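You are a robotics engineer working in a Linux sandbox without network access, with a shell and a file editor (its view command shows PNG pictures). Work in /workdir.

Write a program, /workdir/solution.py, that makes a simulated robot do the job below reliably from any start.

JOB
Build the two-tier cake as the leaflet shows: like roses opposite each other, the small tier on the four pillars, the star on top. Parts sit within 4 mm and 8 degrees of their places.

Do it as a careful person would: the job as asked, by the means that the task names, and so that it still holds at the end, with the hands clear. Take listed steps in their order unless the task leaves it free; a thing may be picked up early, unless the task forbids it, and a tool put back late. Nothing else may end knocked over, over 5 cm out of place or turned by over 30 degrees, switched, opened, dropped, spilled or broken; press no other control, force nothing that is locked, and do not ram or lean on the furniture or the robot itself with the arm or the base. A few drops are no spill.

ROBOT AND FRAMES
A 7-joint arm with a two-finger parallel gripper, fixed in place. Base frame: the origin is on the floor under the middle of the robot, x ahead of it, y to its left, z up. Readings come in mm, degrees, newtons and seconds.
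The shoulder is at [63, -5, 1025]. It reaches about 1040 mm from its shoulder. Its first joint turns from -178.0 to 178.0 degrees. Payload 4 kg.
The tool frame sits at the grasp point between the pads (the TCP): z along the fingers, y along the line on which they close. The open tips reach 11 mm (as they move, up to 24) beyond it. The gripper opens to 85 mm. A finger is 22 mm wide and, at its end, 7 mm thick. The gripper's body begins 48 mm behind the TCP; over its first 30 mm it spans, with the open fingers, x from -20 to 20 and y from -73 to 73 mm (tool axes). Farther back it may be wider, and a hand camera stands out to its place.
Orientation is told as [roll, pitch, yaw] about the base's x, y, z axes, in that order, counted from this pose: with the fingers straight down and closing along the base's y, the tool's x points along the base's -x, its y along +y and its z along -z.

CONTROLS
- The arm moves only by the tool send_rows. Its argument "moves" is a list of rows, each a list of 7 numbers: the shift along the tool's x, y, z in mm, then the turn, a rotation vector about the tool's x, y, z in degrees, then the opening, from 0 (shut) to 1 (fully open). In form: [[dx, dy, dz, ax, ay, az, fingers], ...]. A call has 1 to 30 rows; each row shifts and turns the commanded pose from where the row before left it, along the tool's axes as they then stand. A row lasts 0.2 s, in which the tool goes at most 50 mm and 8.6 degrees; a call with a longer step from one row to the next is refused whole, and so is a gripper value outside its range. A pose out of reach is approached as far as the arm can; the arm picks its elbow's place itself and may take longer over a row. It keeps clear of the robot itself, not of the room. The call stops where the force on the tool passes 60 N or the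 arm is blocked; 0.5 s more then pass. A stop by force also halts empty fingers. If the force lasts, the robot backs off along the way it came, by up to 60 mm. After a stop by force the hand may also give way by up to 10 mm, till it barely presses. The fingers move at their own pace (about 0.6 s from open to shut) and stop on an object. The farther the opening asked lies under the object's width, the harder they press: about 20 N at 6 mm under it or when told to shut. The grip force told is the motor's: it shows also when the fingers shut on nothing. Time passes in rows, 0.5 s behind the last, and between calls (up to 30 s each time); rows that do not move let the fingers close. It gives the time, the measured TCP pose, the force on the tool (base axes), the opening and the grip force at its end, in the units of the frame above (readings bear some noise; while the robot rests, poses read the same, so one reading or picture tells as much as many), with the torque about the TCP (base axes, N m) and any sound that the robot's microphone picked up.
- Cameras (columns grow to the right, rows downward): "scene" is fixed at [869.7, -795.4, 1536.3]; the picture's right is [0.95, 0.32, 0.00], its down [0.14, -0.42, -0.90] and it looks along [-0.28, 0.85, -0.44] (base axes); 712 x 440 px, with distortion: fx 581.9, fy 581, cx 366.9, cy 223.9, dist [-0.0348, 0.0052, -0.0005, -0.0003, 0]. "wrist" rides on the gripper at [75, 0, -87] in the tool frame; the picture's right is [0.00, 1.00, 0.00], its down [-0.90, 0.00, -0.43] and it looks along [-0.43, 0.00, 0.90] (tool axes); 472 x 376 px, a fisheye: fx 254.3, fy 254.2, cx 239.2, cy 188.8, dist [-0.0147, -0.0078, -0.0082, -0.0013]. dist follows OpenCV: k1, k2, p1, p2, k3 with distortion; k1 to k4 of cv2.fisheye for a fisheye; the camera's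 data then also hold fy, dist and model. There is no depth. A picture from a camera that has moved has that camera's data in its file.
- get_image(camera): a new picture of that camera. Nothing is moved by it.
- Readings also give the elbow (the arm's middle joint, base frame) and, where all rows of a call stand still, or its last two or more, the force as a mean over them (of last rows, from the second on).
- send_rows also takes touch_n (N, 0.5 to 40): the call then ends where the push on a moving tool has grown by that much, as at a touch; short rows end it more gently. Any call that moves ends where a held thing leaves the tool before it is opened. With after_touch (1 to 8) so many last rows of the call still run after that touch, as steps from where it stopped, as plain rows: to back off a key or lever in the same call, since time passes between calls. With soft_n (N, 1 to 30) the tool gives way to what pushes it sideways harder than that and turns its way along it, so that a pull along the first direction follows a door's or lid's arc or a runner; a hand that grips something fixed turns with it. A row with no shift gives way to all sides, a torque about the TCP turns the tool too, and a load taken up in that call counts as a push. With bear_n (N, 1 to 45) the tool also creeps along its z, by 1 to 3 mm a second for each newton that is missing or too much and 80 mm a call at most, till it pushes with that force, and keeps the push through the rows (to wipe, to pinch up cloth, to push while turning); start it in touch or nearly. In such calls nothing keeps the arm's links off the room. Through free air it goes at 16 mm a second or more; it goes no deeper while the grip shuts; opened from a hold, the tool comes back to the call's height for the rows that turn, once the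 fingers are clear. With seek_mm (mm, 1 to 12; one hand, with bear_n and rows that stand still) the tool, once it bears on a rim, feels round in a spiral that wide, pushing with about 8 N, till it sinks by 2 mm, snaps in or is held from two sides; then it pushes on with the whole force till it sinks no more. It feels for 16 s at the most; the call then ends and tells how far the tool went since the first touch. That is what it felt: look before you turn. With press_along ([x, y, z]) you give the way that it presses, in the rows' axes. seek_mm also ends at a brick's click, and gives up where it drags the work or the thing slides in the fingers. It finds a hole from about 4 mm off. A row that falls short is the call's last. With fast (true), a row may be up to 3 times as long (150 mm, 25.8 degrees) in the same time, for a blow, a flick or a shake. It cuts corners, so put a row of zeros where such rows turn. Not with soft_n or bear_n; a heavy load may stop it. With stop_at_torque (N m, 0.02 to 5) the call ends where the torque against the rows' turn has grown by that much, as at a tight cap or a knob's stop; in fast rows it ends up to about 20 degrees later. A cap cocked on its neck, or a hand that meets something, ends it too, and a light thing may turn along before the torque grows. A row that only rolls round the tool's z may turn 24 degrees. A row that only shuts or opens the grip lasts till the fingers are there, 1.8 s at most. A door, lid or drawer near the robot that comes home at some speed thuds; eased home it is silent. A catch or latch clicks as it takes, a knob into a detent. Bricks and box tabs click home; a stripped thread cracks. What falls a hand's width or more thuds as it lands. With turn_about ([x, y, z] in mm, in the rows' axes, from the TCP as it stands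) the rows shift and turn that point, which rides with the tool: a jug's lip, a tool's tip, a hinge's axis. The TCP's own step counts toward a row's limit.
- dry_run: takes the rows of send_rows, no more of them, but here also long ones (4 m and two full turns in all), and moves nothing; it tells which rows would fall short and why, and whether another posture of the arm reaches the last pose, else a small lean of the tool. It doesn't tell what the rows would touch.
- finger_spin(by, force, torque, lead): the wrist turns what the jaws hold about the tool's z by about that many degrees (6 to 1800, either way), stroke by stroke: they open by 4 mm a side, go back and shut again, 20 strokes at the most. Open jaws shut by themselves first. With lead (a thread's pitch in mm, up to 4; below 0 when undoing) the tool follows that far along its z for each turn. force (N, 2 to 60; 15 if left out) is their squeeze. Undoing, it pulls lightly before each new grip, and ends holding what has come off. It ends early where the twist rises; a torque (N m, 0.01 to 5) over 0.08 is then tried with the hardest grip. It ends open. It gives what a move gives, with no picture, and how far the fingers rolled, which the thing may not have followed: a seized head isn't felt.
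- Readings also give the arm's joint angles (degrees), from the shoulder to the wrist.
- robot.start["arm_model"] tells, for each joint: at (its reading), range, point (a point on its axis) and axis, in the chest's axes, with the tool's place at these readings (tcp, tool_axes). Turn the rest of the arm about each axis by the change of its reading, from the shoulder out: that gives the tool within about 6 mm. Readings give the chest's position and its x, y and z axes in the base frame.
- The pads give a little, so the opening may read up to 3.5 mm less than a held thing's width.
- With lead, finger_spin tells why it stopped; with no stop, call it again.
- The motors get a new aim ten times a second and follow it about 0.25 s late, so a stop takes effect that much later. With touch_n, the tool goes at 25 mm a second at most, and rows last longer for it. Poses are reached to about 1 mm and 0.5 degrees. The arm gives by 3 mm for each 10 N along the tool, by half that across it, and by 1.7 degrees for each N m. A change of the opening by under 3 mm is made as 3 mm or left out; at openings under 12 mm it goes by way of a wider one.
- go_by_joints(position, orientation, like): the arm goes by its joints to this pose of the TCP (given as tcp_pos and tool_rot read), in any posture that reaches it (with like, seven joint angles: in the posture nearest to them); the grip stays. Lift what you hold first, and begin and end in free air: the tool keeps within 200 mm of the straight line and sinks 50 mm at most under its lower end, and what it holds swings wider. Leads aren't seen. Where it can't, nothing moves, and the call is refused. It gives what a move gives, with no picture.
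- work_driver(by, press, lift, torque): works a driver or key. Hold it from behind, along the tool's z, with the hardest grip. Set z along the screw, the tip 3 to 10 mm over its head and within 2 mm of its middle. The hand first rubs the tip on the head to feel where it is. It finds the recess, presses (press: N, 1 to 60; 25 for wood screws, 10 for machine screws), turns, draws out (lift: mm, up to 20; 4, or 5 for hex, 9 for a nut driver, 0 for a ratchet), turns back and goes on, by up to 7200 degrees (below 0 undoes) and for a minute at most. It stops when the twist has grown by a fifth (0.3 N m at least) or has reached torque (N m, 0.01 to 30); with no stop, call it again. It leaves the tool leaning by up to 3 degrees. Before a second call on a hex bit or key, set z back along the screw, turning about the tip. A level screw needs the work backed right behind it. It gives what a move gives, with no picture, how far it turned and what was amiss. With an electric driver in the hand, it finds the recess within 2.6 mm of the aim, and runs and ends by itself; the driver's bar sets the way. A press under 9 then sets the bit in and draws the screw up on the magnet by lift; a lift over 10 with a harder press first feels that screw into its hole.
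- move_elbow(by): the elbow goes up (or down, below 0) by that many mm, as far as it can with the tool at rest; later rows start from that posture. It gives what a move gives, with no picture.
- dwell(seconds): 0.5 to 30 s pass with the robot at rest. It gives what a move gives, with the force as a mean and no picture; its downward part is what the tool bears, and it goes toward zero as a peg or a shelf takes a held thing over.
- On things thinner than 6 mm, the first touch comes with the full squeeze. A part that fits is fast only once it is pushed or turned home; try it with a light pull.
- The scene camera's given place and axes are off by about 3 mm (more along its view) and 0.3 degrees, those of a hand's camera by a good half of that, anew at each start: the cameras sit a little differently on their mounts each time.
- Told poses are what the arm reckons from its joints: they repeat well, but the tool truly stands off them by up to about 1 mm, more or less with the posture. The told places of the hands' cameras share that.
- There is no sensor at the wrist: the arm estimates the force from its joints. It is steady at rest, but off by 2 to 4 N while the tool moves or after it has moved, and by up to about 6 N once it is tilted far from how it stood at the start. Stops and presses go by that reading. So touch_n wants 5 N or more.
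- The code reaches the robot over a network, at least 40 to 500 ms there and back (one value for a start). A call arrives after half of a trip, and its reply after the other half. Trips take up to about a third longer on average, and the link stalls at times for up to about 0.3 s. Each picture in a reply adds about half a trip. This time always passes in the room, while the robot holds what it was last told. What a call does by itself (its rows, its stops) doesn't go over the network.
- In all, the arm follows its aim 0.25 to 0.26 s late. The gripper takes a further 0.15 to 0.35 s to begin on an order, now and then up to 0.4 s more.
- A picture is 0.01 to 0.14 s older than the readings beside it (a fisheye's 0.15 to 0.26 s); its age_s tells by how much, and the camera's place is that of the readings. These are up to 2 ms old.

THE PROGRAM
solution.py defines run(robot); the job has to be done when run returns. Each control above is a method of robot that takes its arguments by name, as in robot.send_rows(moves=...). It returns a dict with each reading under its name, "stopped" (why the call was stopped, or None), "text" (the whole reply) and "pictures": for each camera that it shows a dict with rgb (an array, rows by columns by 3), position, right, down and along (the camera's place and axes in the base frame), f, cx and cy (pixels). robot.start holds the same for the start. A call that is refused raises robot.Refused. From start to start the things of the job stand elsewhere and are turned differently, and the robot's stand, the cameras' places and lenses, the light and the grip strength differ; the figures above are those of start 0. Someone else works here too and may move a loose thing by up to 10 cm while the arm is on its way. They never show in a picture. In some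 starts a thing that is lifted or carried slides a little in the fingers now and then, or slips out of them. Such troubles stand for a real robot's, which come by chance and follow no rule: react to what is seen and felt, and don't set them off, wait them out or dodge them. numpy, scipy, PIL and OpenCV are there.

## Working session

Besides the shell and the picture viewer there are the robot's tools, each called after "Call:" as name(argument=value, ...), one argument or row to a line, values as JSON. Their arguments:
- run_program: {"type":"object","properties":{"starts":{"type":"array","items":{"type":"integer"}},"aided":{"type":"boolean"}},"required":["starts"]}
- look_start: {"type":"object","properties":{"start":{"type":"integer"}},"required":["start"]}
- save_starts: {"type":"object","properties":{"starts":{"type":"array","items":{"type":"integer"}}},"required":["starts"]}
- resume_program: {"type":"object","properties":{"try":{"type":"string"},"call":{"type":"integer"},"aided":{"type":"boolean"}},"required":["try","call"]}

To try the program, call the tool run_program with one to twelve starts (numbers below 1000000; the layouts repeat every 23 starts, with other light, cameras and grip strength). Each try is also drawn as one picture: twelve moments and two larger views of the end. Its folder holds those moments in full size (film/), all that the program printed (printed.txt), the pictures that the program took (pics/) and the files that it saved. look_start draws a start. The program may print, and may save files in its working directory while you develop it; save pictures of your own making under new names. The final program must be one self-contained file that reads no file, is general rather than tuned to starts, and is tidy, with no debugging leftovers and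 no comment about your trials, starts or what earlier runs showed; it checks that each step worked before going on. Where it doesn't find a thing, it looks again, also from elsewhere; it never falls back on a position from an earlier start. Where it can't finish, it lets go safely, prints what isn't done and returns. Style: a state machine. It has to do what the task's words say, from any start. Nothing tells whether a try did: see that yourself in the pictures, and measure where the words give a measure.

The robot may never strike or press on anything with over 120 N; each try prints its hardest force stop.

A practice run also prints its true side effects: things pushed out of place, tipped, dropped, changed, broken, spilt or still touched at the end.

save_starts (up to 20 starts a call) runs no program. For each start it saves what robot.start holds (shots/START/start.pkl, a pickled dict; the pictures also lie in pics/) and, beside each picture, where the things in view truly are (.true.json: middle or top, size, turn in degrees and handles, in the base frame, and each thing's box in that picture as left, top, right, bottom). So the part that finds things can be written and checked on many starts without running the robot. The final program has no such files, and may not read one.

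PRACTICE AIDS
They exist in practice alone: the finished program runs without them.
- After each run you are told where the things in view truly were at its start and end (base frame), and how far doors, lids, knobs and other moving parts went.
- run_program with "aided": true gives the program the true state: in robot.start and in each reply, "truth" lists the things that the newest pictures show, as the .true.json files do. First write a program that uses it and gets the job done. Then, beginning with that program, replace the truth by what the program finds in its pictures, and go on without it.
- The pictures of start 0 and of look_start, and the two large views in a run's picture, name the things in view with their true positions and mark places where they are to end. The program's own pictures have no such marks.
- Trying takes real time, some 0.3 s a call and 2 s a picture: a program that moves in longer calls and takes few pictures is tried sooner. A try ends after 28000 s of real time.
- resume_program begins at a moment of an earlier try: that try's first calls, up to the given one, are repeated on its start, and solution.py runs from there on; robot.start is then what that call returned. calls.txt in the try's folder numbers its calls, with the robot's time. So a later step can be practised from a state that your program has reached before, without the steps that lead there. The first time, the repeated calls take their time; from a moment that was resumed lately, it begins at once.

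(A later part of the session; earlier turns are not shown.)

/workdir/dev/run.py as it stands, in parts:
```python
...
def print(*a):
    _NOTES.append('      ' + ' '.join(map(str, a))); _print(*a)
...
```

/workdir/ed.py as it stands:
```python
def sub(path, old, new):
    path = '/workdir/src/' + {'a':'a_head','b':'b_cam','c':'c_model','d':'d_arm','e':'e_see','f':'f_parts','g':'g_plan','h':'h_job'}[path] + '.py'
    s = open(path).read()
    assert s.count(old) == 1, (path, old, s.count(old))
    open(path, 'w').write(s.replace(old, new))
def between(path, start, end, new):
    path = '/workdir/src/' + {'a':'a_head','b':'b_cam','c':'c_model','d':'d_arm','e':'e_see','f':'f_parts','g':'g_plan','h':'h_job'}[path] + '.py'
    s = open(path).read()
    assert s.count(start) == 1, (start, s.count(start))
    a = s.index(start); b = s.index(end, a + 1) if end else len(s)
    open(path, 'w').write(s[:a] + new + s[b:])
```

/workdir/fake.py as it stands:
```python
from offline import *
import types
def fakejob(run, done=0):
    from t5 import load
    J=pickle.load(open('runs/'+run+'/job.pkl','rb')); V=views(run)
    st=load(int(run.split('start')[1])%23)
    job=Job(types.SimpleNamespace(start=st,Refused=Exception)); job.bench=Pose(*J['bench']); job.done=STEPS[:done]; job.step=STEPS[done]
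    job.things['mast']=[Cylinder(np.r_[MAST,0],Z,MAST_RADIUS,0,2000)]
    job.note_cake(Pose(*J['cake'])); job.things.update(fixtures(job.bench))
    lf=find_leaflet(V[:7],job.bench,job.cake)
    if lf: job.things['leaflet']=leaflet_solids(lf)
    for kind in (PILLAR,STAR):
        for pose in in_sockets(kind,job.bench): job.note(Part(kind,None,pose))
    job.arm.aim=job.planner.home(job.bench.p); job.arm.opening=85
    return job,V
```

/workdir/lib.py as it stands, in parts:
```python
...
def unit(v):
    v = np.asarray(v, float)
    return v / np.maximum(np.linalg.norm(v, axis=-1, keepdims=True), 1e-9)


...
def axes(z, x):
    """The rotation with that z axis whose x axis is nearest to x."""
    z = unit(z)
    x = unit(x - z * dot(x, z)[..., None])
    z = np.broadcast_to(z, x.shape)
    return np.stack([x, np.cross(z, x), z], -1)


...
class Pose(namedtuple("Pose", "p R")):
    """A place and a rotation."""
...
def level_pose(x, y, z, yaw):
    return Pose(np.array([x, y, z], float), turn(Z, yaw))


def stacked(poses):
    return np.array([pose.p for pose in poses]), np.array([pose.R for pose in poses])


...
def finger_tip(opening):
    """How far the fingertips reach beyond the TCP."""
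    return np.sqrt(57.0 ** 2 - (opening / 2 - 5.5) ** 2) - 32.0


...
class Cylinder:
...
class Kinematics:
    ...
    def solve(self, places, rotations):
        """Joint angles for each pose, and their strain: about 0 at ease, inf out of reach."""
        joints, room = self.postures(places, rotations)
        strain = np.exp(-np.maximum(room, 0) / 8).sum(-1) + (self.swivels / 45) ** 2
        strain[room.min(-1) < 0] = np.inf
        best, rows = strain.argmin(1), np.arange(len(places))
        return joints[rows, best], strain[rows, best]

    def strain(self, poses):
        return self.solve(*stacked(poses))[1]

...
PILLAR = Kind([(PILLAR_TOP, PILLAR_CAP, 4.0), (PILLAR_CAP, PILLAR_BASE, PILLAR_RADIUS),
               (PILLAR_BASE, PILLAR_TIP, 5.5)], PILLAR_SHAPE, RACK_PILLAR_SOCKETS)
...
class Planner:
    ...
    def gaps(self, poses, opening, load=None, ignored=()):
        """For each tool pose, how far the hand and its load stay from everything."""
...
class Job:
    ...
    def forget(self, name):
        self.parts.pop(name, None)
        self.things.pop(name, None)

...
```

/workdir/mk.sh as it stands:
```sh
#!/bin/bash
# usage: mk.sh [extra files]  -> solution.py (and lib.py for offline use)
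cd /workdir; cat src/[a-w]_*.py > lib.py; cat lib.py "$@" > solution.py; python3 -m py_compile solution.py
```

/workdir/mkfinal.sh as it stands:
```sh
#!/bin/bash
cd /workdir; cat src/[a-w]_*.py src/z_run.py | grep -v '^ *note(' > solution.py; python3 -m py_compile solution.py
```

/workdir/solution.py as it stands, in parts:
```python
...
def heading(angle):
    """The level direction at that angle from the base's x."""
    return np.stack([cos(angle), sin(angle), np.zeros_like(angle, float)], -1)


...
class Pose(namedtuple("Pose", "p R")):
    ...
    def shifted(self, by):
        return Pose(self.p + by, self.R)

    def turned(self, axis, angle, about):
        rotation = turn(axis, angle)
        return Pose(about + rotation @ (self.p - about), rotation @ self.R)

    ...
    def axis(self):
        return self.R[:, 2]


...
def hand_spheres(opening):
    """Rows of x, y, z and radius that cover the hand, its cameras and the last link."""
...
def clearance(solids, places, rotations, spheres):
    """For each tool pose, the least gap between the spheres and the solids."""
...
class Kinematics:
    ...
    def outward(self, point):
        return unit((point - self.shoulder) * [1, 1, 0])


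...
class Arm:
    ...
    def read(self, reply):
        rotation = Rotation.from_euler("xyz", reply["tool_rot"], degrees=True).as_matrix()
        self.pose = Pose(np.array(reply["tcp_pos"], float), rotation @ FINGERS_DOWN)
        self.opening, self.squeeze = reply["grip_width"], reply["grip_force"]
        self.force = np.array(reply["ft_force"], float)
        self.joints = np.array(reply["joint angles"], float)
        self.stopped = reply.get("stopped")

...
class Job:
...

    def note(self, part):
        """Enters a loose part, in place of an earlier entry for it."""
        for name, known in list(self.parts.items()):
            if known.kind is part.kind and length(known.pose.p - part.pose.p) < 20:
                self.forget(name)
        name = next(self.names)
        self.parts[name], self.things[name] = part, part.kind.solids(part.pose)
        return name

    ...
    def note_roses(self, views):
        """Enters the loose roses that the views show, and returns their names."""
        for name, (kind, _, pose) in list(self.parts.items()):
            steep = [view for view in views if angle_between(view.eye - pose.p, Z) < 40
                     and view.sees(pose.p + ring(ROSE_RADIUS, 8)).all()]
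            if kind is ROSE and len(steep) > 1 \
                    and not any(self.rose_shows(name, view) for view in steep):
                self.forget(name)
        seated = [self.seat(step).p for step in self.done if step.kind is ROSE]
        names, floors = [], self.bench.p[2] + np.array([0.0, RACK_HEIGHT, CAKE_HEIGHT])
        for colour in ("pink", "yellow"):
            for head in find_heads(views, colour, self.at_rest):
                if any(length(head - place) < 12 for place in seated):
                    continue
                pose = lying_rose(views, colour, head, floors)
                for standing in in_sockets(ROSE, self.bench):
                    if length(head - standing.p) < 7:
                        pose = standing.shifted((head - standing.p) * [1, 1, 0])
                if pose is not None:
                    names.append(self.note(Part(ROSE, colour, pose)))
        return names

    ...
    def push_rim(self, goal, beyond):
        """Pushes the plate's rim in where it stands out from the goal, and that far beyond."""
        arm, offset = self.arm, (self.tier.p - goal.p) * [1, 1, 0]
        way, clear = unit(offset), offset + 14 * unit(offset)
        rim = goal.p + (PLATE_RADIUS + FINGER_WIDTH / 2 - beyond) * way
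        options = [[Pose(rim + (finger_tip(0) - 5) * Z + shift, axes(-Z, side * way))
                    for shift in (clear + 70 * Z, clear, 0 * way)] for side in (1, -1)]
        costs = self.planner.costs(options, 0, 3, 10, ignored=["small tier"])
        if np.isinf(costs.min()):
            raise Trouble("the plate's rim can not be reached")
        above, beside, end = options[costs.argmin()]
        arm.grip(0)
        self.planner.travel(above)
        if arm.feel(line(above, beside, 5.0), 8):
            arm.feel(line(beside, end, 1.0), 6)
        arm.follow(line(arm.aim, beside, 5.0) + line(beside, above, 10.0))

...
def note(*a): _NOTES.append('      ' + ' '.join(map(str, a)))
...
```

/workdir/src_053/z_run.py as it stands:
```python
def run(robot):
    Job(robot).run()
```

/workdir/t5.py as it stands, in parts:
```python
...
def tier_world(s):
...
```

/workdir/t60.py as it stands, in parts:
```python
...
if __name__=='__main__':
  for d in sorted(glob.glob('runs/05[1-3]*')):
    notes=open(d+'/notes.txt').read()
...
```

Call:
run_program(
  starts=[51,54,63],
)

```text
start 51: the program ran to its end; ended at 565 s after 323 calls; force stops 0; side effects: none; picture: runs/066_start51/film.png
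truly, at the start (base frame, mm): large cake tier middle [317.0, 351.0, 891.0], turned -39.0 degrees; small cake tier middle [115.0, 503.0, 921.0], turned -45.0 degrees; cake pillar middle [417.0, 201.0, 920.0], turned -45.0 degrees; pink sugar rose middle [659.0, 127.0, 863.0], turned -160.0 degrees; cake pillar middle [454.0, 164.0, 920.0], turned -45.0 degrees; pink sugar rose middle [457.0, 232.0, 863.0], turned 83.0 degrees; cake pillar middle [540.0, 80.0, 920.0], turned -45.0 degrees; yellow sugar rose middle [382.0, 88.0, 863.0], turned -177.0 degrees; cake pillar middle [576.0, 42.0, 920.0], turned -45.0 degrees; yellow sugar rose middle [656.0, 230.0, 859.0], turned 173.0 degrees; star topper middle [496.0, 120.0, 904.0], turned -45.0 degrees; fountain auger middle [592.0, -45.0, 928.0], turned -45.0 degrees; fountain column middle [655.0, 19.0, 930.0], turned -45.0 degrees
truly, at the end (base frame, mm): large cake tier middle [317.0, 351.0, 891.0], turned -39.0 degrees; small cake tier middle [317.0, 352.0, 1006.0], turned -39.0 degrees; cake pillar middle [311.0, 417.0, 927.0], turned -14.0 degrees; pink sugar rose middle [659.0, 127.0, 863.0], turned -160.0 degrees; cake pillar middle [383.0, 358.0, 927.0], turned -49.0 degrees; pink sugar rose middle [457.0, 232.0, 863.0], turned 83.0 degrees; cake pillar middle [252.0, 345.0, 927.0], turned 0.0 degrees; yellow sugar rose middle [382.0, 88.0, 863.0], turned -177.0 degrees; cake pillar middle [324.0, 285.0, 927.0], turned 25.0 degrees; yellow sugar rose middle [656.0, 230.0, 859.0], turned 173.0 degrees; star topper middle [316.0, 352.0, 1034.0], turned -40.0 degrees; cake leaflet middle [530.0, 537.0, 983.0], turned -38.0 degrees
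tier off [0. 0. 0.] -45
small tier: the fingers press the plate with 5.1 N
tier off [ 4.3  1.5 -0. ] -47
push rim [ 4.3  1.5 -0. ]
tier off [-1.  -0.7 -0. ] -46
The cake is built.

start 54: the program ran to its end; ended at 542 s after 308 calls; force stops 0; side effects: none; picture: runs/066_start54/film.png
truly, at the start (base frame, mm): large cake tier middle [412.0, 223.0, 891.0], turned -134.0 degrees; small cake tier middle [221.0, 397.0, 921.0], turned -45.0 degrees; cake pillar middle [523.0, 95.0, 920.0], turned -45.0 degrees; pink sugar rose middle [496.0, 37.0, 880.0], turned -45.0 degrees; cake pillar middle [560.0, 58.0, 920.0], turned -45.0 degrees; pink sugar rose middle [654.0, -142.0, 864.0], turned -90.0 degrees; cake pillar middle [646.0, -26.0, 920.0], turned -45.0 degrees; yellow sugar rose middle [589.0, 140.0, 863.0], turned 81.0 degrees; cake pillar middle [682.0, -64.0, 920.0], turned -45.0 degrees; yellow sugar rose middle [687.0, 92.0, 863.0], turned 43.0 degrees; star topper middle [602.0, 14.0, 904.0], turned -45.0 degrees; fountain auger middle [699.0, -151.0, 928.0], turned -45.0 degrees
truly, at the end (base frame, mm): large cake tier middle [412.0, 223.0, 891.0], turned -134.0 degrees; small cake tier middle [411.0, 222.0, 1006.0], turned -45.0 degrees; pink sugar rose middle [496.0, 37.0, 880.0], turned -45.0 degrees; cake pillar middle [478.0, 223.0, 927.0], turned -56.0 degrees; pink sugar rose middle [654.0, -142.0, 864.0], turned -90.0 degrees; cake pillar middle [345.0, 222.0, 927.0], turned -36.0 degrees; yellow sugar rose middle [589.0, 140.0, 863.0], turned 81.0 degrees; cake pillar middle [412.0, 157.0, 927.0], turned -2.0 degrees; yellow sugar rose middle [687.0, 92.0, 863.0], turned 43.0 degrees; star topper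 middle [411.0, 223.0, 1034.0], turned -45.0 degrees; cake leaflet middle [678.0, 398.0, 983.0], turned -49.0 degrees
   call 78 stopped in row 15: the force on the tool changed by as much as was ask [] [0.0, -0.5, -0.6]
tier off [0. 0. 0.] -45
small tier: the fingers press the plate with 9.6 N
tier off [ 5.3  4.7 -0. ] -44
push rim [ 5.3  4.7 -0. ]
tier off [-0.5 -0.4 -0. ] -43
push rim [1.1 3.1 6.4]
The cake is built.

start 63: the program ran to its end; ended at 900 s after 432 calls; force stops 0; side effects: none; picture: runs/066_start63/film.png
truly, at the start (base frame, mm): large cake tier middle [381.0, 440.0, 891.0], turned -50.0 degrees; small cake tier middle [185.0, 574.0, 921.0], turned -45.0 degrees; cake pillar middle [488.0, 271.0, 920.0], turned -45.0 degrees; pink sugar rose middle [504.0, 316.0, 863.0], turned 44.0 degrees; cake pillar middle [525.0, 235.0, 920.0], turned -45.0 degrees; pink sugar rose middle [670.0, 179.0, 863.0], turned 149.0 degrees; cake pillar middle [611.0, 151.0, 920.0], turned -45.0 degrees; yellow sugar rose middle [677.0, 363.0, 863.0], turned 171.0 degrees; cake pillar middle [646.0, 113.0, 920.0], turned -45.0 degrees; yellow sugar rose middle [606.0, 254.0, 859.0], turned 87.0 degrees; star topper middle [567.0, 190.0, 904.0], turned -45.0 degrees; fountain auger middle [663.0, 26.0, 928.0], turned -45.0 degrees
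truly, at the end (base frame, mm): large cake tier middle [381.0, 440.0, 891.0], turned -50.0 degrees; small cake tier middle [382.0, 440.0, 1006.0], turned -50.0 degrees; cake pillar middle [386.0, 506.0, 927.0], turned -22.0 degrees; pink sugar rose middle [504.0, 316.0, 863.0], turned 44.0 degrees; cake pillar middle [447.0, 434.0, 927.0], turned -20.0 degrees; pink sugar rose middle [670.0, 179.0, 863.0], turned 149.0 degrees; cake pillar middle [316.0, 446.0, 927.0], turned 59.0 degrees; yellow sugar rose middle [677.0, 363.0, 863.0], turned 171.0 degrees; cake pillar middle [376.0, 374.0, 927.0], turned -78.0 degrees; yellow sugar rose middle [606.0, 254.0, 859.0], turned 87.0 degrees; star topper middle [382.0, 441.0, 1034.0], turned -50.0 degrees
tier off [0. 0. 0.] -45
   call 229 stopped in row 1: the held thing left the tool; the commanded pose is  [] [0.5, -1.8, 2.1]
small tier: the fingers press the plate with 10.5 N
tier off [3.2 7.1 0. ] -44
push rim [3.2 7.1 0. ]
small tier: the plate's rim can not be reached
tier off [3.2 7.  0. ] -44
   call 313  ['out of reach, approached as far as the arm can: row 15 (row 15: joint 5 at its end (1 is at the shoulder); short by 3.0 mm and 1.0 degrees)'] [1.2, -1.4, 0.1]
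small tier: the arm did not arrive over the pillars
tier off [ 9.6 15.4 -0. ] -44
push rim [ 9.6 15.4 -0. ]
small tier: the plate's rim can not be reached
tier off [ 9.5 15.4  0. ] -44
The cake is built.
```

```bash
cd /workdir; grep -c elbow runs/066_*/notes.txt; grep -h move_elbow runs/066_*/moves.txt | head -3 | cut -c1-330; python3 t60.py >/dev/null; sed -i "s#runs/05\[1-3\]\*#runs/%s*'%sys.argv[1]+'#" t60.py; python3 t60.py 066; grep -A40 "small tier/choose" runs/066_start63/notes.txt | cut -c1-130 | head -50; cat > t63.py <<'EOF'
from fake import *
job,V=fakejob('066_start63',8); P=job.planner
stand=level_pose(185,574,895,-45); job.things['stand']=[Cylinder(stand.p,Z,40,-45,0)]
for k in list(job.parts): 
    if job.parts[k].kind is PILLAR: job.forget(k)
off=np.array([3.2,7.1,0]); way=unit(off); clear=off+14*way; rim=stand.p+92*way
for side in (1,-1):
    poses=[Pose(rim+(finger_tip(0)-5)*Z+s,axes(-Z,side*way)) for s in (clear+70*Z,clear,0*way)]
    print(P.kinematics.strain(poses),P.kinematics.solve(*stacked(poses))[0][0],{k:P.gaps(poses,0,ignored=[x for x in P.things if x!=k]).min().round() for k in P.things})
EOF
python3 t63.py
```

```text
runs/066_start51/notes.txt:0
runs/066_start54/notes.txt:1
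runs/066_start63/notes.txt:0
1 move_elbow n=0 {'by': 38.01189589710849} t=1.5 p=[373.4, -51.4, 1174.3] r=[0.0, -0.1, 0.0] F=[-0.1, -1.6, -0.3] T=[0.25, -0.06, 0.09] w=85.2 g=0.1 j=[-118.7, -12.9, -87.6, 80.9, -13.1, 99.3, -151.0] None []
066_start51 n 96 |sw| p50 6 p90 11 max 16 elbow zmin 316 j2<-10: 0 |j3|>90: 0 j6<0: 0 j4<0: 0
066_start54 n 94 |sw| p50 3 p90 15 max 32 elbow zmin 273 j2<-10: 4 |j3|>90: 3 j6<0: 0 j4<0: 0
066_start63 n 113 |sw| p50 6 p90 19 max 25 elbow zmin 256 j2<-10: 0 |j3|>90: 3 j6<0: 0 j4<0: 0
small tier/choose c158 v32-32 cpu0 t264.7 
      tier off [0. 0. 0.] -45
      Wedge(angle=np.float64(279.0), offset=11, side=-1) False 40
         dry: would fall short: row 18, 19, 20, 21, 22, 23, 24, 25 (row 18: joint 5, 7 at its end (1 is at the shoulder); short by
      Wedge(angle=np.float64(279.0), offset=11, side=1) False 40
         dry: would fall short: row 10, 11, 12, 13, 14, 15, 16, 17, 18, 19, 20, 21, 22, 23, 24, 25 (row 10: joint 4, 5 at its end 
      Wedge(angle=np.float64(282.0), offset=27, side=-1) False 40
         dry: would fall short: row 10, 11, 12, 13, 14, 15, 16, 17, 18, 19, 20, 21, 22, 23, 24, 25 (row 10: joint 4, 5 at its end 
      Wedge(angle=np.float64(282.0), offset=27, side=1) False 40
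         dry: would fall short: row 11, 12, 13, 14, 15, 16, 17, 18, 19, 20, 21, 22, 23, 24, 25 (row 11: joint 5 at its end (1 is a
      Wedge(angle=np.float64(330.0), offset=45, side=1) False -50
small tier/reach_tier c158 v32-35 cpu80 t474.2 
      side [ 0.4 -0.   0.4] 0.51
         call 229 stopped in row 1: the held thing left the tool; the commanded pose is  [] [0.5, -1.8, 2.1]
      closed 13.0 9.2 5.2
      closed 13.5 8.8 8.6
      closed 14.0 6.0 10.5
small tier/lift_tier c215 v35-36 cpu1 t507.1 hold [-44.6 -12.   65.1] ax [-0.1, 0.99, 0.12] w 13.2
      small tier: the fingers press the plate with 10.5 N
small tier/recover c236 v36-36 cpu2 t542.1 
      tier off [3.2 7.1 0. ] -44
      push rim [3.2 7.1 0. ]
small tier/centre_tier c250 v36-39 cpu1 t556.5 
      small tier: the plate's rim can not be reached
small tier/recover c263 v39-39 cpu0 t558.4 
small tier/choose c264 v39-39 cpu0 t558.4 
      tier off [3.2 7.  0. ] -44
      Wedge(angle=np.float64(276.0), offset=-3, side=-1) False 40
         dry: would fall short: row 17, 18, 19, 20, 21, 22, 23, 24, 25 (row 17: joint 5, 7 at its end (1 is at the shoulder); shor
      Wedge(angle=np.float64(276.0), offset=-3, side=1) False 40
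small tier/reach_tier c264 v39-42 cpu26 t640.1 
      side [ 1.1 -0.   0.4] 0.51
      closed 13.0 6.0 8.9
      settled 6.4 8.8
      hold [194.6 589.2 955.7] 9.7 0.51 10.4 6.9
small tier/lift_tier c294 v42-44 cpu1 t668.7 hold [  3.3 -13.3  80.9] ax [0.0, 0.99, 0.17] w 6.9
         call 313  ['out of reach, approached as far as the arm can: row 15 (row 15: joint 5 at its end (1 is at the shoulder); sh
small tier/set_tier c312 v44-44 cpu0 t673.4 hold [  3.3 -13.3  80.9] ax [0.0, 0.99, 0.17] w 6.9
      small tier: the arm did not arrive over the pillars
small tier/recover c313 v44-44 cpu2 t716.7 
      tier off [ 9.6 15.4 -0. ] -44
      push rim [ 9.6 15.4 -0. ]
small tier/centre_tier c329 v44-47 cpu1 t730.7 
      small tier: the plate's rim can not be reached
small tier/recover c342 v47-47 cpu0 t732.6 
small tier/choose c343 v47-47 cpu0 t732.6 
      tier off [ 9.5 15.4  0. ] -44
      Wedge(angle=np.float64(246.0), offset=53, side=-1) False -50
small tier/reach_tier c343 v47-50 cpu13 t776.9 
      side [-0.6 -0.4  0.2] 0.46
[inf 0.9 0.2] [ 75.8  68.9   7.5   0.   -7.3 111.1 -10. ] {'mast': np.float64(100.0), 'cake': np.float64(100.0), 'back pink rose': np.float64(100.0), 'left yellow rose': np.float64(100.0), 'right yellow rose': np.float64(100.0), 'front pink rose': np.float64(100.0), 'back left pillar': np.float64(100.0), 'back right pillar': np.float64(100.0), 'front left pillar': np.float64(100.0), 'front right pillar': np.float64(100.0), 'counter': np.float64(41.0), 'rack': np.float64(100.0), 'side table': np.float64(85.0), 'shelf': np.float64(100.0), 'fountain kit': np.float64(100.0), 'leaflet': np.float64(100.0), 'part 4': np.float64(100.0), 'stand': np.float64(41.0)}
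[inf 1.9 1. ] [ 75.8  68.9   7.5   0.   -7.3 111.1 170. ] {'mast': np.float64(100.0), 'cake': np.float64(100.0), 'back pink rose': np.float64(100.0), 'left yellow rose': np.float64(100.0), 'right yellow rose': np.float64(100.0), 'front pink rose': np.float64(100.0), 'back left pillar': np.float64(100.0), 'back right pillar': np.float64(100.0), 'front left pillar': np.float64(100.0), 'front right pillar': np.float64(100.0), 'counter': np.float64(41.0), 'rack': np.float64(100.0), 'side table': np.float64(85.0), 'shelf': np.float64(100.0), 'fountain kit': np.float64(100.0), 'leaflet': np.float64(100.0), 'part 4': np.float64(100.0), 'stand': np.float64(41.0)}
```

```bash
cd /workdir && cat > e5.py <<'EOF'
from ed import *
sub('h', '''        options = [[Pose(rim + (finger_tip(0) - 5) * Z + shift, axes(-Z, side * way))
                    for shift in (clear + 70 * Z, clear, 0 * way)] for side in (1, -1)]
        costs = self.planner.costs(options, 0, 3, 10, ignored=["small tier"])
''', '''        ends = [Pose(rim + (finger_tip(0) - 5) * Z, axes(-Z, side * way))
                .turned(np.cross(arm.kinematics.outward(rim), Z), lean, rim)
                for lean in (0, 18) for side in (1, -1)]
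        options = [[end.shifted(clear + 70 * Z), end.shifted(clear), end] for end in ends]
        costs = self.planner.costs(options, 0, 3, 10, ignored=["small tier"]) + [0, 0, 3, 3]
''')
EOF
python3 e5.py; ./mk.sh; cat > t64.py <<'EOF'
from t5 import *
for s in range(23):
    P,B,cake,tier=tier_world(s); P.things['stand']=[Cylinder(tier.p,Z,40,-45,0)]; out=''; least=99
    for a in range(0,360,30):
        way=heading(np.float64(a)); clear=20*way; rim=tier.p+92*way
        ends=[Pose(rim+(finger_tip(0)-5)*Z,axes(-Z,side*way)).turned(np.cross(P.kinematics.outward(rim),Z),lean,rim) for lean in (0,18) for side in (1,-1)]
        options=[[e.shifted(clear+70*Z),e.shifted(clear),e] for e in ends]
        c=P.costs(options,0,3,10,ignored=['small tier'])+[0,0,3,3]
        out+='-' if np.isinf(c.min()) else 'uull'[c.argmin()]
        least=min(least,clearance(P.things['small tier'][1:],*stacked(ends),hand_spheres(0)).min())
    print(s,out,round(least),ends[2].axis@P.kinematics.outward(rim)>0,end=' | ')
EOF
python3 t64.py; ./mkfinal.sh; awk 'length>100' solution.py; python3 - <<'EOF'
import ast,re,collections
src=open('/workdir/solution.py').read(); t=ast.parse(src)
words=collections.Counter(re.findall(r'[A-Za-z_]\w*',src))
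names=set()
for n in ast.walk(t):
    if isinstance(n,(ast.FunctionDef,ast.ClassDef)): names.add(n.name)
    elif isinstance(n,ast.Name) and isinstance(n.ctx,ast.Store): names.add(n.id)
    elif isinstance(n,ast.Attribute) and isinstance(n.ctx,ast.Store): names.add(n.attr)
    elif isinstance(n,ast.arg): names.add(n.arg)
print('\nonce:',[n for n in names if words[n]<2]); print(len(src.split('\n')), 'note(' in src.replace('self.note(','').replace('def note(',''), 'open(' in src)
EOF
```

```text
0 uuuuuuuuuuuu 3 True | 1 uulluuuuuuuu 3 True | 2 uulluuuuuuuu 3 True | 3 uuuuuuuuuuuu 3 True | 4 uuuuuuuuuuuu 3 True | 5 uuuuuuuuuuuu 3 True | 6 uuuuuuuuuuuu 3 True | 7 uuuuuuuuuuuu 3 True | 8 uuuuuuuuuuuu 3 True | 9 uuuuuuuuuuuu 3 True | 10 uulluuuuuuuu 3 True | 11 uuuuuuuuuuuu 3 True | 12 uuuuuuuuuuuu 3 True | 13 uuuuuuuuuuuu 3 True | 14 uuuuuuuuuuuu 3 True | 15 uuuuuuuuuuuu 3 True | 16 uuuuuuuuuuuu 3 True | 17 uulluuuuuuuu 3 True | 18 uuuuuuuuuuuu 3 True | 19 uuuuuuuuuuuu 3 True | 20 uuuuuuuuuuuu 3 True | 21 uuuuuuuuuuuu 3 True | 22 uuuuuuuuuuuu 3 True | 
once: ['lift_tier', 'choose', 'reach_tier', 'check_tier', '_eye', 'check', 'recover', 'centre_tier', 'set_tier', 'finish', 'pick', 'nudge_tier']
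2594 False False
```

```bash
cd /workdir && grep -n "#" solution.py | grep -v "# ---" | cut -c1-140
```

```text
17:# Dimensions of the kit and of the hand
19:COUNTER_HEIGHT = 850.0          # nominal; measured anew from the large tier
23:ROSE_HOLE, PILLAR_HOLE, PLATE_HOLE, STAR_HOLE = 6.9, 12.1, 10.3, 7.5    # diameters
25:# The bench frame has its origin on the counter under the star's socket in the rack,
26:# x along the rack, away from the cakes, and y towards the wall.
36:# A part's own origin is the point by which it is gripped; its axis runs to its tip.
44:SPARE_OPENING = 11.0            # how much wider than a part the fingers come and go
45:APPROACH, HOVER = 45.0, 20.0    # the last straight way to a part; a tip's height over its hole
46:MOST_SAG = 35.0                 # of the elbow under its usual place
47:MAST, MAST_RADIUS, LINK_RADIUS = np.array([-61.0, 174.0]), 30.0, 52.0    # on the robot's stand
58:# Geometry
185:# The wrist camera
267:# Shapes of the hand and of the obstacles
388:# The arm's reach
474:# Moving the arm
598:# Finding the cakes, the rack and the leaflet
860:# Finding the roses
1101:# Finding the pillars and the star
1147:# Fitting the outline of the small tier and of the standing pillars
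1232:# The parts and the room
1259:SEATED = {ROSE: ROSE_TIP - ROSE_BASE, PILLAR: PILLAR_TIP - PILLAR_BASE, STAR: 47.0}   # tips' depths
1283:# For inserting, a part is held so that the wrist camera sees its tip. Any hold will do for
1284:# laying it down somewhere better: by the head's sides, by the stem, or by the head's ends.
1305:# The small tier bears little squeeze, so its plate is only wedged: it lies on the lower
1306:# fingertip and levers against the upper pad. While the fingers close in, the lower one tips the
1307:# plate about the stand's far edge. Stages: opening, plate's tilt, hand's pitch.
1314:# Joint angles by way of which the folded arm passes the mast and reaches out behind it.
1353:# A way to carry the small tier to its seat, its pose on the pillars. The arm takes its posture at
1354:# the gate (joint angles); the ways lead from there to the plate, on with it, and back from it.
1372:# The tool pose to begin with, the tool's stroke from there, and the rose's shift by it.
1434:# Planning
1850:# The job
1856:Pick = namedtuple("Pick", "cost tool load places")   # places to lay the part, if it is to be laid
1858:# The leaflet's steps. Holes count as in CAKE_HOLES; the star's plane holds the yellow roses.
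1864:# Views of the large tier: distance, the hand's tilt, the way it tilts, and its twist.
1867:GUIDED = {ROSE: 20.0, PILLAR: 48.0, STAR: 28.0}      # how deep a tip goes while it is held
1868:ENTERED = 10.0                                       # from this depth on it is surely in its hole
1871:AWKWARD = 9.0                                        # a grip that costs more is a last resort
1872:MOST_TROUBLES, MOST_LAYINGS, MOST_NUDGES = 10, 7, 6  # for one step
1873:MOST_ATTEMPTS = 3                                    # to insert a rose with one hold
1882:        self.parts = {}                     # the loose parts by name
1885:        self.hops = []                      # the postures passed on the way round the mast
1887:        self.misses = []                    # the openings of the step's grips that have failed
```

Call:
run_program(
  starts=[77,74,88,66,71,81],
)

```text
start 77: the program ran to its end; ended at 812 s after 531 calls; force stops 0; side effects: none; picture: runs/067_start77/film.png
truly, at the start (base frame, mm): large cake tier middle [412.0, 223.0, 891.0], turned -134.0 degrees; small cake tier middle [221.0, 397.0, 921.0], turned -45.0 degrees; cake pillar middle [523.0, 95.0, 920.0], turned -45.0 degrees; pink sugar rose middle [496.0, 37.0, 880.0], turned -45.0 degrees; cake pillar middle [560.0, 58.0, 920.0], turned -45.0 degrees; pink sugar rose middle [654.0, -142.0, 864.0], turned -90.0 degrees; cake pillar middle [646.0, -26.0, 920.0], turned -45.0 degrees; yellow sugar rose middle [589.0, 140.0, 863.0], turned 81.0 degrees; cake pillar middle [682.0, -64.0, 920.0], turned -45.0 degrees; yellow sugar rose middle [687.0, 92.0, 863.0], turned 43.0 degrees; star topper middle [602.0, 14.0, 904.0], turned -45.0 degrees; fountain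 auger middle [699.0, -151.0, 928.0], turned -45.0 degrees
truly, at the end (base frame, mm): large cake tier middle [412.0, 223.0, 891.0], turned -134.0 degrees; small cake tier middle [412.0, 224.0, 1006.0], turned -44.0 degrees; pink sugar rose middle [467.0, 278.0, 926.0], turned -20.0 degrees; cake pillar middle [478.0, 223.0, 927.0], turned -18.0 degrees; pink sugar rose middle [358.0, 167.0, 926.0], turned 71.0 degrees; cake pillar middle [346.0, 222.0, 927.0], turned 117.0 degrees; cake pillar middle [412.0, 157.0, 927.0], turned 1.0 degrees; yellow sugar rose middle [467.0, 169.0, 926.0], turned -154.0 degrees; star topper middle [413.0, 224.0, 1034.0], turned -45.0 degrees; cake leaflet middle [678.0, 398.0, 983.0], turned -49.0 degrees
front left pillar: the part does not come upright
small tier: the fingers press the plate with 8.0 N
The cake is built.

start 74: the program ran to its end; ended at 1233 s after 655 calls; force stops 0; side effects: none; picture: runs/067_start74/film.png
truly, at the start (base frame, mm): large cake tier middle [317.0, 351.0, 891.0], turned -39.0 degrees; small cake tier middle [115.0, 503.0, 921.0], turned -45.0 degrees; cake pillar middle [417.0, 201.0, 920.0], turned -45.0 degrees; pink sugar rose middle [659.0, 127.0, 863.0], turned -160.0 degrees; cake pillar middle [454.0, 164.0, 920.0], turned -45.0 degrees; pink sugar rose middle [457.0, 232.0, 863.0], turned 83.0 degrees; cake pillar middle [540.0, 80.0, 920.0], turned -45.0 degrees; yellow sugar rose middle [382.0, 88.0, 863.0], turned -177.0 degrees; cake pillar middle [576.0, 42.0, 920.0], turned -45.0 degrees; yellow sugar rose middle [656.0, 230.0, 859.0], turned 173.0 degrees; star topper middle [496.0, 120.0, 904.0], turned -45.0 degrees
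truly, at the end (base frame, mm): large cake tier middle [317.0, 351.0, 891.0], turned -39.0 degrees; small cake tier middle [317.0, 352.0, 1006.0], turned -39.0 degrees; cake pillar middle [311.0, 417.0, 927.0], turned -22.0 degrees; pink sugar rose middle [268.0, 291.0, 926.0], turned -104.0 degrees; cake pillar middle [383.0, 358.0, 927.0], turned -18.0 degrees; pink sugar rose middle [367.0, 411.0, 926.0], turned -168.0 degrees; cake pillar middle [252.0, 344.0, 927.0], turned 68.0 degrees; cake pillar middle [324.0, 285.0, 927.0], turned -71.0 degrees; yellow sugar rose middle [378.0, 301.0, 926.0], turned -160.0 degrees; star topper middle [319.0, 352.0, 1034.0], turned -40.0 degrees; cake leaflet middle [530.0, 537.0, 983.0], turned -38.0 degrees
small tier: the fingers press the plate with 5.3 N
small tier: the fingers press the plate with 6.5 N
The cake is built.

start 88: the program ran to its end; ended at 1266 s after 812 calls; force stops 0; side effects: tc upper broken; picture: runs/067_start88/film.png
truly, at the start (base frame, mm): large cake tier middle [316.0, 309.0, 891.0], turned 138.0 degrees; small cake tier middle [115.0, 433.0, 921.0], turned -45.0 degrees; cake pillar middle [417.0, 130.0, 920.0], turned -45.0 degrees; pink sugar rose middle [450.0, 186.0, 863.0], turned -139.0 degrees; cake pillar middle [454.0, 93.0, 920.0], turned -45.0 degrees; pink sugar rose middle [552.0, 90.0, 863.0], turned -65.0 degrees; cake pillar middle [540.0, 9.0, 920.0], turned -45.0 degrees; yellow sugar rose middle [678.0, 89.0, 863.0], turned -175.0 degrees; cake pillar middle [576.0, -28.0, 920.0], turned -45.0 degrees; yellow sugar rose middle [498.0, 249.0, 859.0], turned 96.0 degrees; star topper middle [496.0, 49.0, 904.0], turned -45.0 degrees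; cake leaflet middle [577.0, 415.0, 983.0], turned -47.0 degrees
truly, at the end (base frame, mm): large cake tier middle [316.0, 309.0, 891.0], turned 138.0 degrees; small cake tier middle [172.0, 426.0, 917.0], turned -55.0 degrees; cake pillar middle [312.0, 376.0, 927.0], turned -28.0 degrees; pink sugar rose middle [368.0, 368.0, 926.0], turned -159.0 degrees; cake pillar middle [382.0, 312.0, 927.0], turned -10.0 degrees; pink sugar rose middle [264.0, 251.0, 926.0], turned -131.0 degrees; cake pillar middle [250.0, 305.0, 927.0], turned 54.0 degrees; yellow sugar rose middle [374.0, 258.0, 926.0], turned -159.0 degrees; cake pillar middle [320.0, 243.0, 927.0], turned -72.0 degrees; yellow sugar rose middle [258.0, 361.0, 926.0], turned -106.0 degrees; star topper middle [496.0, 49.0, 904.0], turned -45.0 degrees
small tier: the fingers press the plate with 14.6 N
small tier: the plate's rim can not be reached
small tier: the fingers press the plate with 1.8 N
small tier: the plate's rim can not be reached
small tier: the fingers press the plate with 0.0 N
small tier: the small tier is not in sight
small tier: the small tier is not in sight
small tier: the small tier is not in sight
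small tier: the small tier is not in sight
small tier: the small tier is not in sight
small tier: the small tier is not in sight
Not done: small tier, star

start 66: the program ran to its end; ended at 1112 s after 655 calls; force stops 0; side effects: none; picture: runs/067_start66/film.png
truly, at the start (base frame, mm): large cake tier middle [324.0, 388.0, 891.0], turned -42.0 degrees; small cake tier middle [115.0, 503.0, 921.0], turned -45.0 degrees; cake pillar middle [417.0, 201.0, 920.0], turned -45.0 degrees; pink sugar rose middle [627.0, 193.0, 863.0], turned 147.0 degrees; cake pillar middle [454.0, 164.0, 920.0], turned -45.0 degrees; pink sugar rose middle [507.0, 324.0, 863.0], turned 154.0 degrees; cake pillar middle [540.0, 80.0, 920.0], turned -45.0 degrees; yellow sugar rose middle [416.0, 58.0, 863.0], turned -152.0 degrees; cake pillar middle [576.0, 42.0, 920.0], turned -45.0 degrees; yellow sugar rose middle [465.0, 240.0, 859.0], turned -38.0 degrees; star topper middle [496.0, 120.0, 904.0], turned -45.0 degrees; fountain auger middle [592.0, -45.0, 928.0], turned -45.0 degrees; fountain column middle [655.0, 19.0, 930.0], turned -45.0 degrees
truly, at the end (base frame, mm): large cake tier middle [324.0, 388.0, 891.0], turned -42.0 degrees; small cake tier middle [325.0, 388.0, 1006.0], turned -41.0 degrees; cake pillar middle [320.0, 454.0, 927.0], turned -17.0 degrees; pink sugar rose middle [272.0, 329.0, 926.0], turned -158.0 degrees; cake pillar middle [390.0, 392.0, 927.0], turned -15.0 degrees; pink sugar rose middle [376.0, 446.0, 926.0], turned -65.0 degrees; cake pillar middle [258.0, 384.0, 927.0], turned 58.0 degrees; yellow sugar rose middle [382.0, 336.0, 926.0], turned -131.0 degrees; cake pillar middle [328.0, 322.0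, 927.0], turned -66.0 degrees; star topper middle [325.0, 389.0, 1034.0], turned -42.0 degrees; cake leaflet middle [519.0, 564.0, 983.0], turned -40.0 degrees
small tier: the fingers press the plate with 5.8 N
small tier: the fingers press the plate with 6.0 N
The cake is built.

start 71: the program ran to its end; ended at 1843 s after 1038 calls; force stops 0; side effects: none; picture: runs/067_start71/film.png
truly, at the start (base frame, mm): large cake tier middle [391.0, 418.0, 891.0], turned -50.0 degrees; small cake tier middle [185.0, 574.0, 921.0], turned -45.0 degrees; cake pillar middle [488.0, 272.0, 920.0], turned -45.0 degrees; pink sugar rose middle [634.0, 316.0, 863.0], turned -101.0 degrees; cake pillar middle [525.0, 235.0, 920.0], turned -45.0 degrees; pink sugar rose middle [759.0, 244.0, 863.0], turned -104.0 degrees; cake pillar middle [611.0, 151.0, 920.0], turned -45.0 degrees; yellow sugar rose middle [564.0, 66.0, 863.0], turned 29.0 degrees; cake pillar middle [646.0, 113.0, 920.0], turned -45.0 degrees; yellow sugar rose middle [587.0, 361.0, 859.0], turned -36.0 degrees; star topper middle [567.0, 191.0, 904.0], turned -45.0 degrees; fountain auger middle [663.0, 26.0, 928.0], turned -45.0 degrees; cake leaflet middle [667.0, 537.0, 983.0], turned -37.0 degrees
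truly, at the end (base frame, mm): large cake tier middle [392.0, 418.0, 891.0], turned -49.0 degrees; small cake tier middle [393.0, 418.0, 1006.0], turned -49.0 degrees; cake pillar middle [397.0, 484.0, 927.0], turned -25.0 degrees; pink sugar rose middle [451.0, 468.0, 926.0], turned -148.0 degrees; cake pillar middle [457.0, 413.0, 927.0], turned -22.0 degrees; pink sugar rose middle [333.0, 367.0, 926.0], turned -140.0 degrees; cake pillar middle [326.0, 423.0, 927.0], turned 50.0 degrees; yellow sugar rose middle [443.0, 359.0, 926.0], turned -68.0 degrees; cake pillar middle [386.0, 352.0, 927.0], turned -81.0 degrees; yellow sugar rose middle [341.0, 477.0, 926.0], turned -167.0 degrees; star topper middle [394.0, 418.0, 1034.0], turned -51.0 degrees
right yellow rose: the part is not where it was
right yellow rose: the part does not go into its hole
small tier: the fingers press the plate with 3.9 N
small tier: the fingers press the plate with 4.7 N
small tier: the fingers press the plate with 3.2 N
small tier: the fingers press the plate with 4.1 N
small tier: the fingers press the plate with 3.4 N
small tier: the fingers press the plate with 3.3 N
small tier: the fingers press the plate with 4.1 N
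The cake is built.

start 81: the program ran to its end; ended at 931 s after 562 calls; force stops 0; side effects: none; picture: runs/067_start81/film.png
truly, at the start (base frame, mm): large cake tier middle [478.0, 390.0, 891.0], turned -44.0 degrees; small cake tier middle [256.0, 503.0, 921.0], turned -45.0 degrees; cake pillar middle [559.0, 201.0, 920.0], turned -45.0 degrees; pink sugar rose middle [754.0, 288.0, 863.0], turned 144.0 degrees; cake pillar middle [595.0, 164.0, 920.0], turned -45.0 degrees; pink sugar rose middle [687.0, -28.0, 863.0], turned 114.0 degrees; cake pillar middle [682.0, 80.0, 920.0], turned -45.0 degrees; yellow sugar rose middle [616.0, 6.0, 863.0], turned 4.0 degrees; cake pillar middle [717.0, 42.0, 920.0], turned -45.0 degrees; yellow sugar rose middle [808.0, 230.0, 859.0], turned 110.0 degrees; star topper middle [638.0, 120.0, 904.0], turned -45.0 degrees; fountain auger middle [733.0, -45.0, 928.0], turned -45.0 degrees
truly, at the end (base frame, mm): large cake tier middle [478.0, 390.0, 891.0], turned -44.0 degrees; small cake tier middle [477.0, 391.0, 1006.0], turned -44.0 degrees; cake pillar middle [477.0, 456.0, 927.0], turned -11.0 degrees; pink sugar rose middle [424.0, 334.0, 926.0], turned -108.0 degrees; cake pillar middle [411.0, 389.0, 927.0], turned 109.0 degrees; cake pillar middle [479.0, 324.0, 927.0], turned -3.0 degrees; yellow sugar rose middle [422.0, 444.0, 926.0], turned 171.0 degrees; star topper middle [477.0, 392.0, 1034.0], turned -44.0 degrees
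front left pillar: the part's tip does not show
The cake is built.
```

```bash
cd /workdir && ls runs/067_start88 runs/067_start88/film && cp solution.py final_067.py && cp -r src src_067 && grep -n go_by_joints runs/067_start88/calls.txt | tr '\n' ';' | cut -c1-1500; ls runs/067_start88/pics | tail -60 | tr '\n' ' '
```

```text
runs/067_start88:
calls.txt
film
film.png
pics
printed.txt
solution.py

runs/067_start88/film:
00_0s.png
01_33s.png
02_85s.png
03_123s.png
04_176s.png
05_288s.png
06_400s.png
07_628s.png
08_738s.png
09_880s.png
10_1087s.png
11_1266s.png
405:405 631.5 s go_by_joints;406:406 636.9 s go_by_joints;407:407 639.1 s go_by_joints;408:408 644.5 s go_by_joints;409:409 646.9 s go_by_joints;410:410 651.5 s go_by_joints;411:411 655.8 s go_by_joints;412:412 658.0 s go_by_joints;451:451 719.2 s go_by_joints;452:452 723.5 s go_by_joints;455:455 732.5 s go_by_joints;456:456 738.0 s go_by_joints;457:457 740.1 s go_by_joints;458:458 745.5 s go_by_joints;489:489 794.7 s go_by_joints;490:490 800.1 s go_by_joints;491:491 802.3 s go_by_joints;492:492 807.7 s go_by_joints;493:493 810.1 s go_by_joints;538:538 905.2 s go_by_joints;539:539 909.6 s go_by_joints;540:540 914.1 s go_by_joints;541:541 916.5 s go_by_joints;542:542 921.9 s go_by_joints;543:543 924.1 s go_by_joints;544:544 929.4 s go_by_joints;575:575 974.0 s go_by_joints;576:576 979.4 s go_by_joints;577:577 981.5 s go_by_joints;578:578 987.0 s go_by_joints;579:579 989.3 s go_by_joints;580:580 994.0 s go_by_joints;581:581 998.3 s go_by_joints;582:582 1000.3 s go_by_joints;620:620 1063.2 s go_by_joints;621:621 1067.5 s go_by_joints;622:622 1072.0 s go_by_joints;623:623 1074.4 s go_by_joints;624:624 1079.8 s go_by_joints;625:625 1082.0 s go_by_joints;626:626 1087.4 s go_by_joints;
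743_wrist.json 743_wrist.png 748_wrist.json 748_wrist.png 754_wrist.json 754_wrist.png 758_wrist.json 758_wrist.png 762_wrist.json 762_wrist.png 766_wrist.json 766_wrist.png 770_wrist.json 770_wrist.png 774_wrist.json 774_wrist.png 778_wrist.json 778_wrist.png 784_wrist.json 784_wrist.png 788_wrist.json 788_wrist.png 792_wrist.json 792_wrist.png 796_wrist.json 796_wrist.png 800_wrist.json 800_wrist.png 804_wrist.json 804_wrist.png 808_wrist.json 808_wrist.png 815_wrist.json 815_wrist.png 819_wrist.json 819_wrist.png 823_wrist.json 823_wrist.png 827_wrist.json 827_wrist.png 831_wrist.json 831_wrist.png 835_wrist.json 835_wrist.png 839_wrist.json 839_wrist.png 845_wrist.json 845_wrist.png 849_wrist.json 849_wrist.png 853_wrist.json 853_wrist.png 857_wrist.json 857_wrist.png 861_wrist.json 861_wrist.png 865_wrist.json 865_wrist.png 869_wrist.json 869_wrist.png 
```

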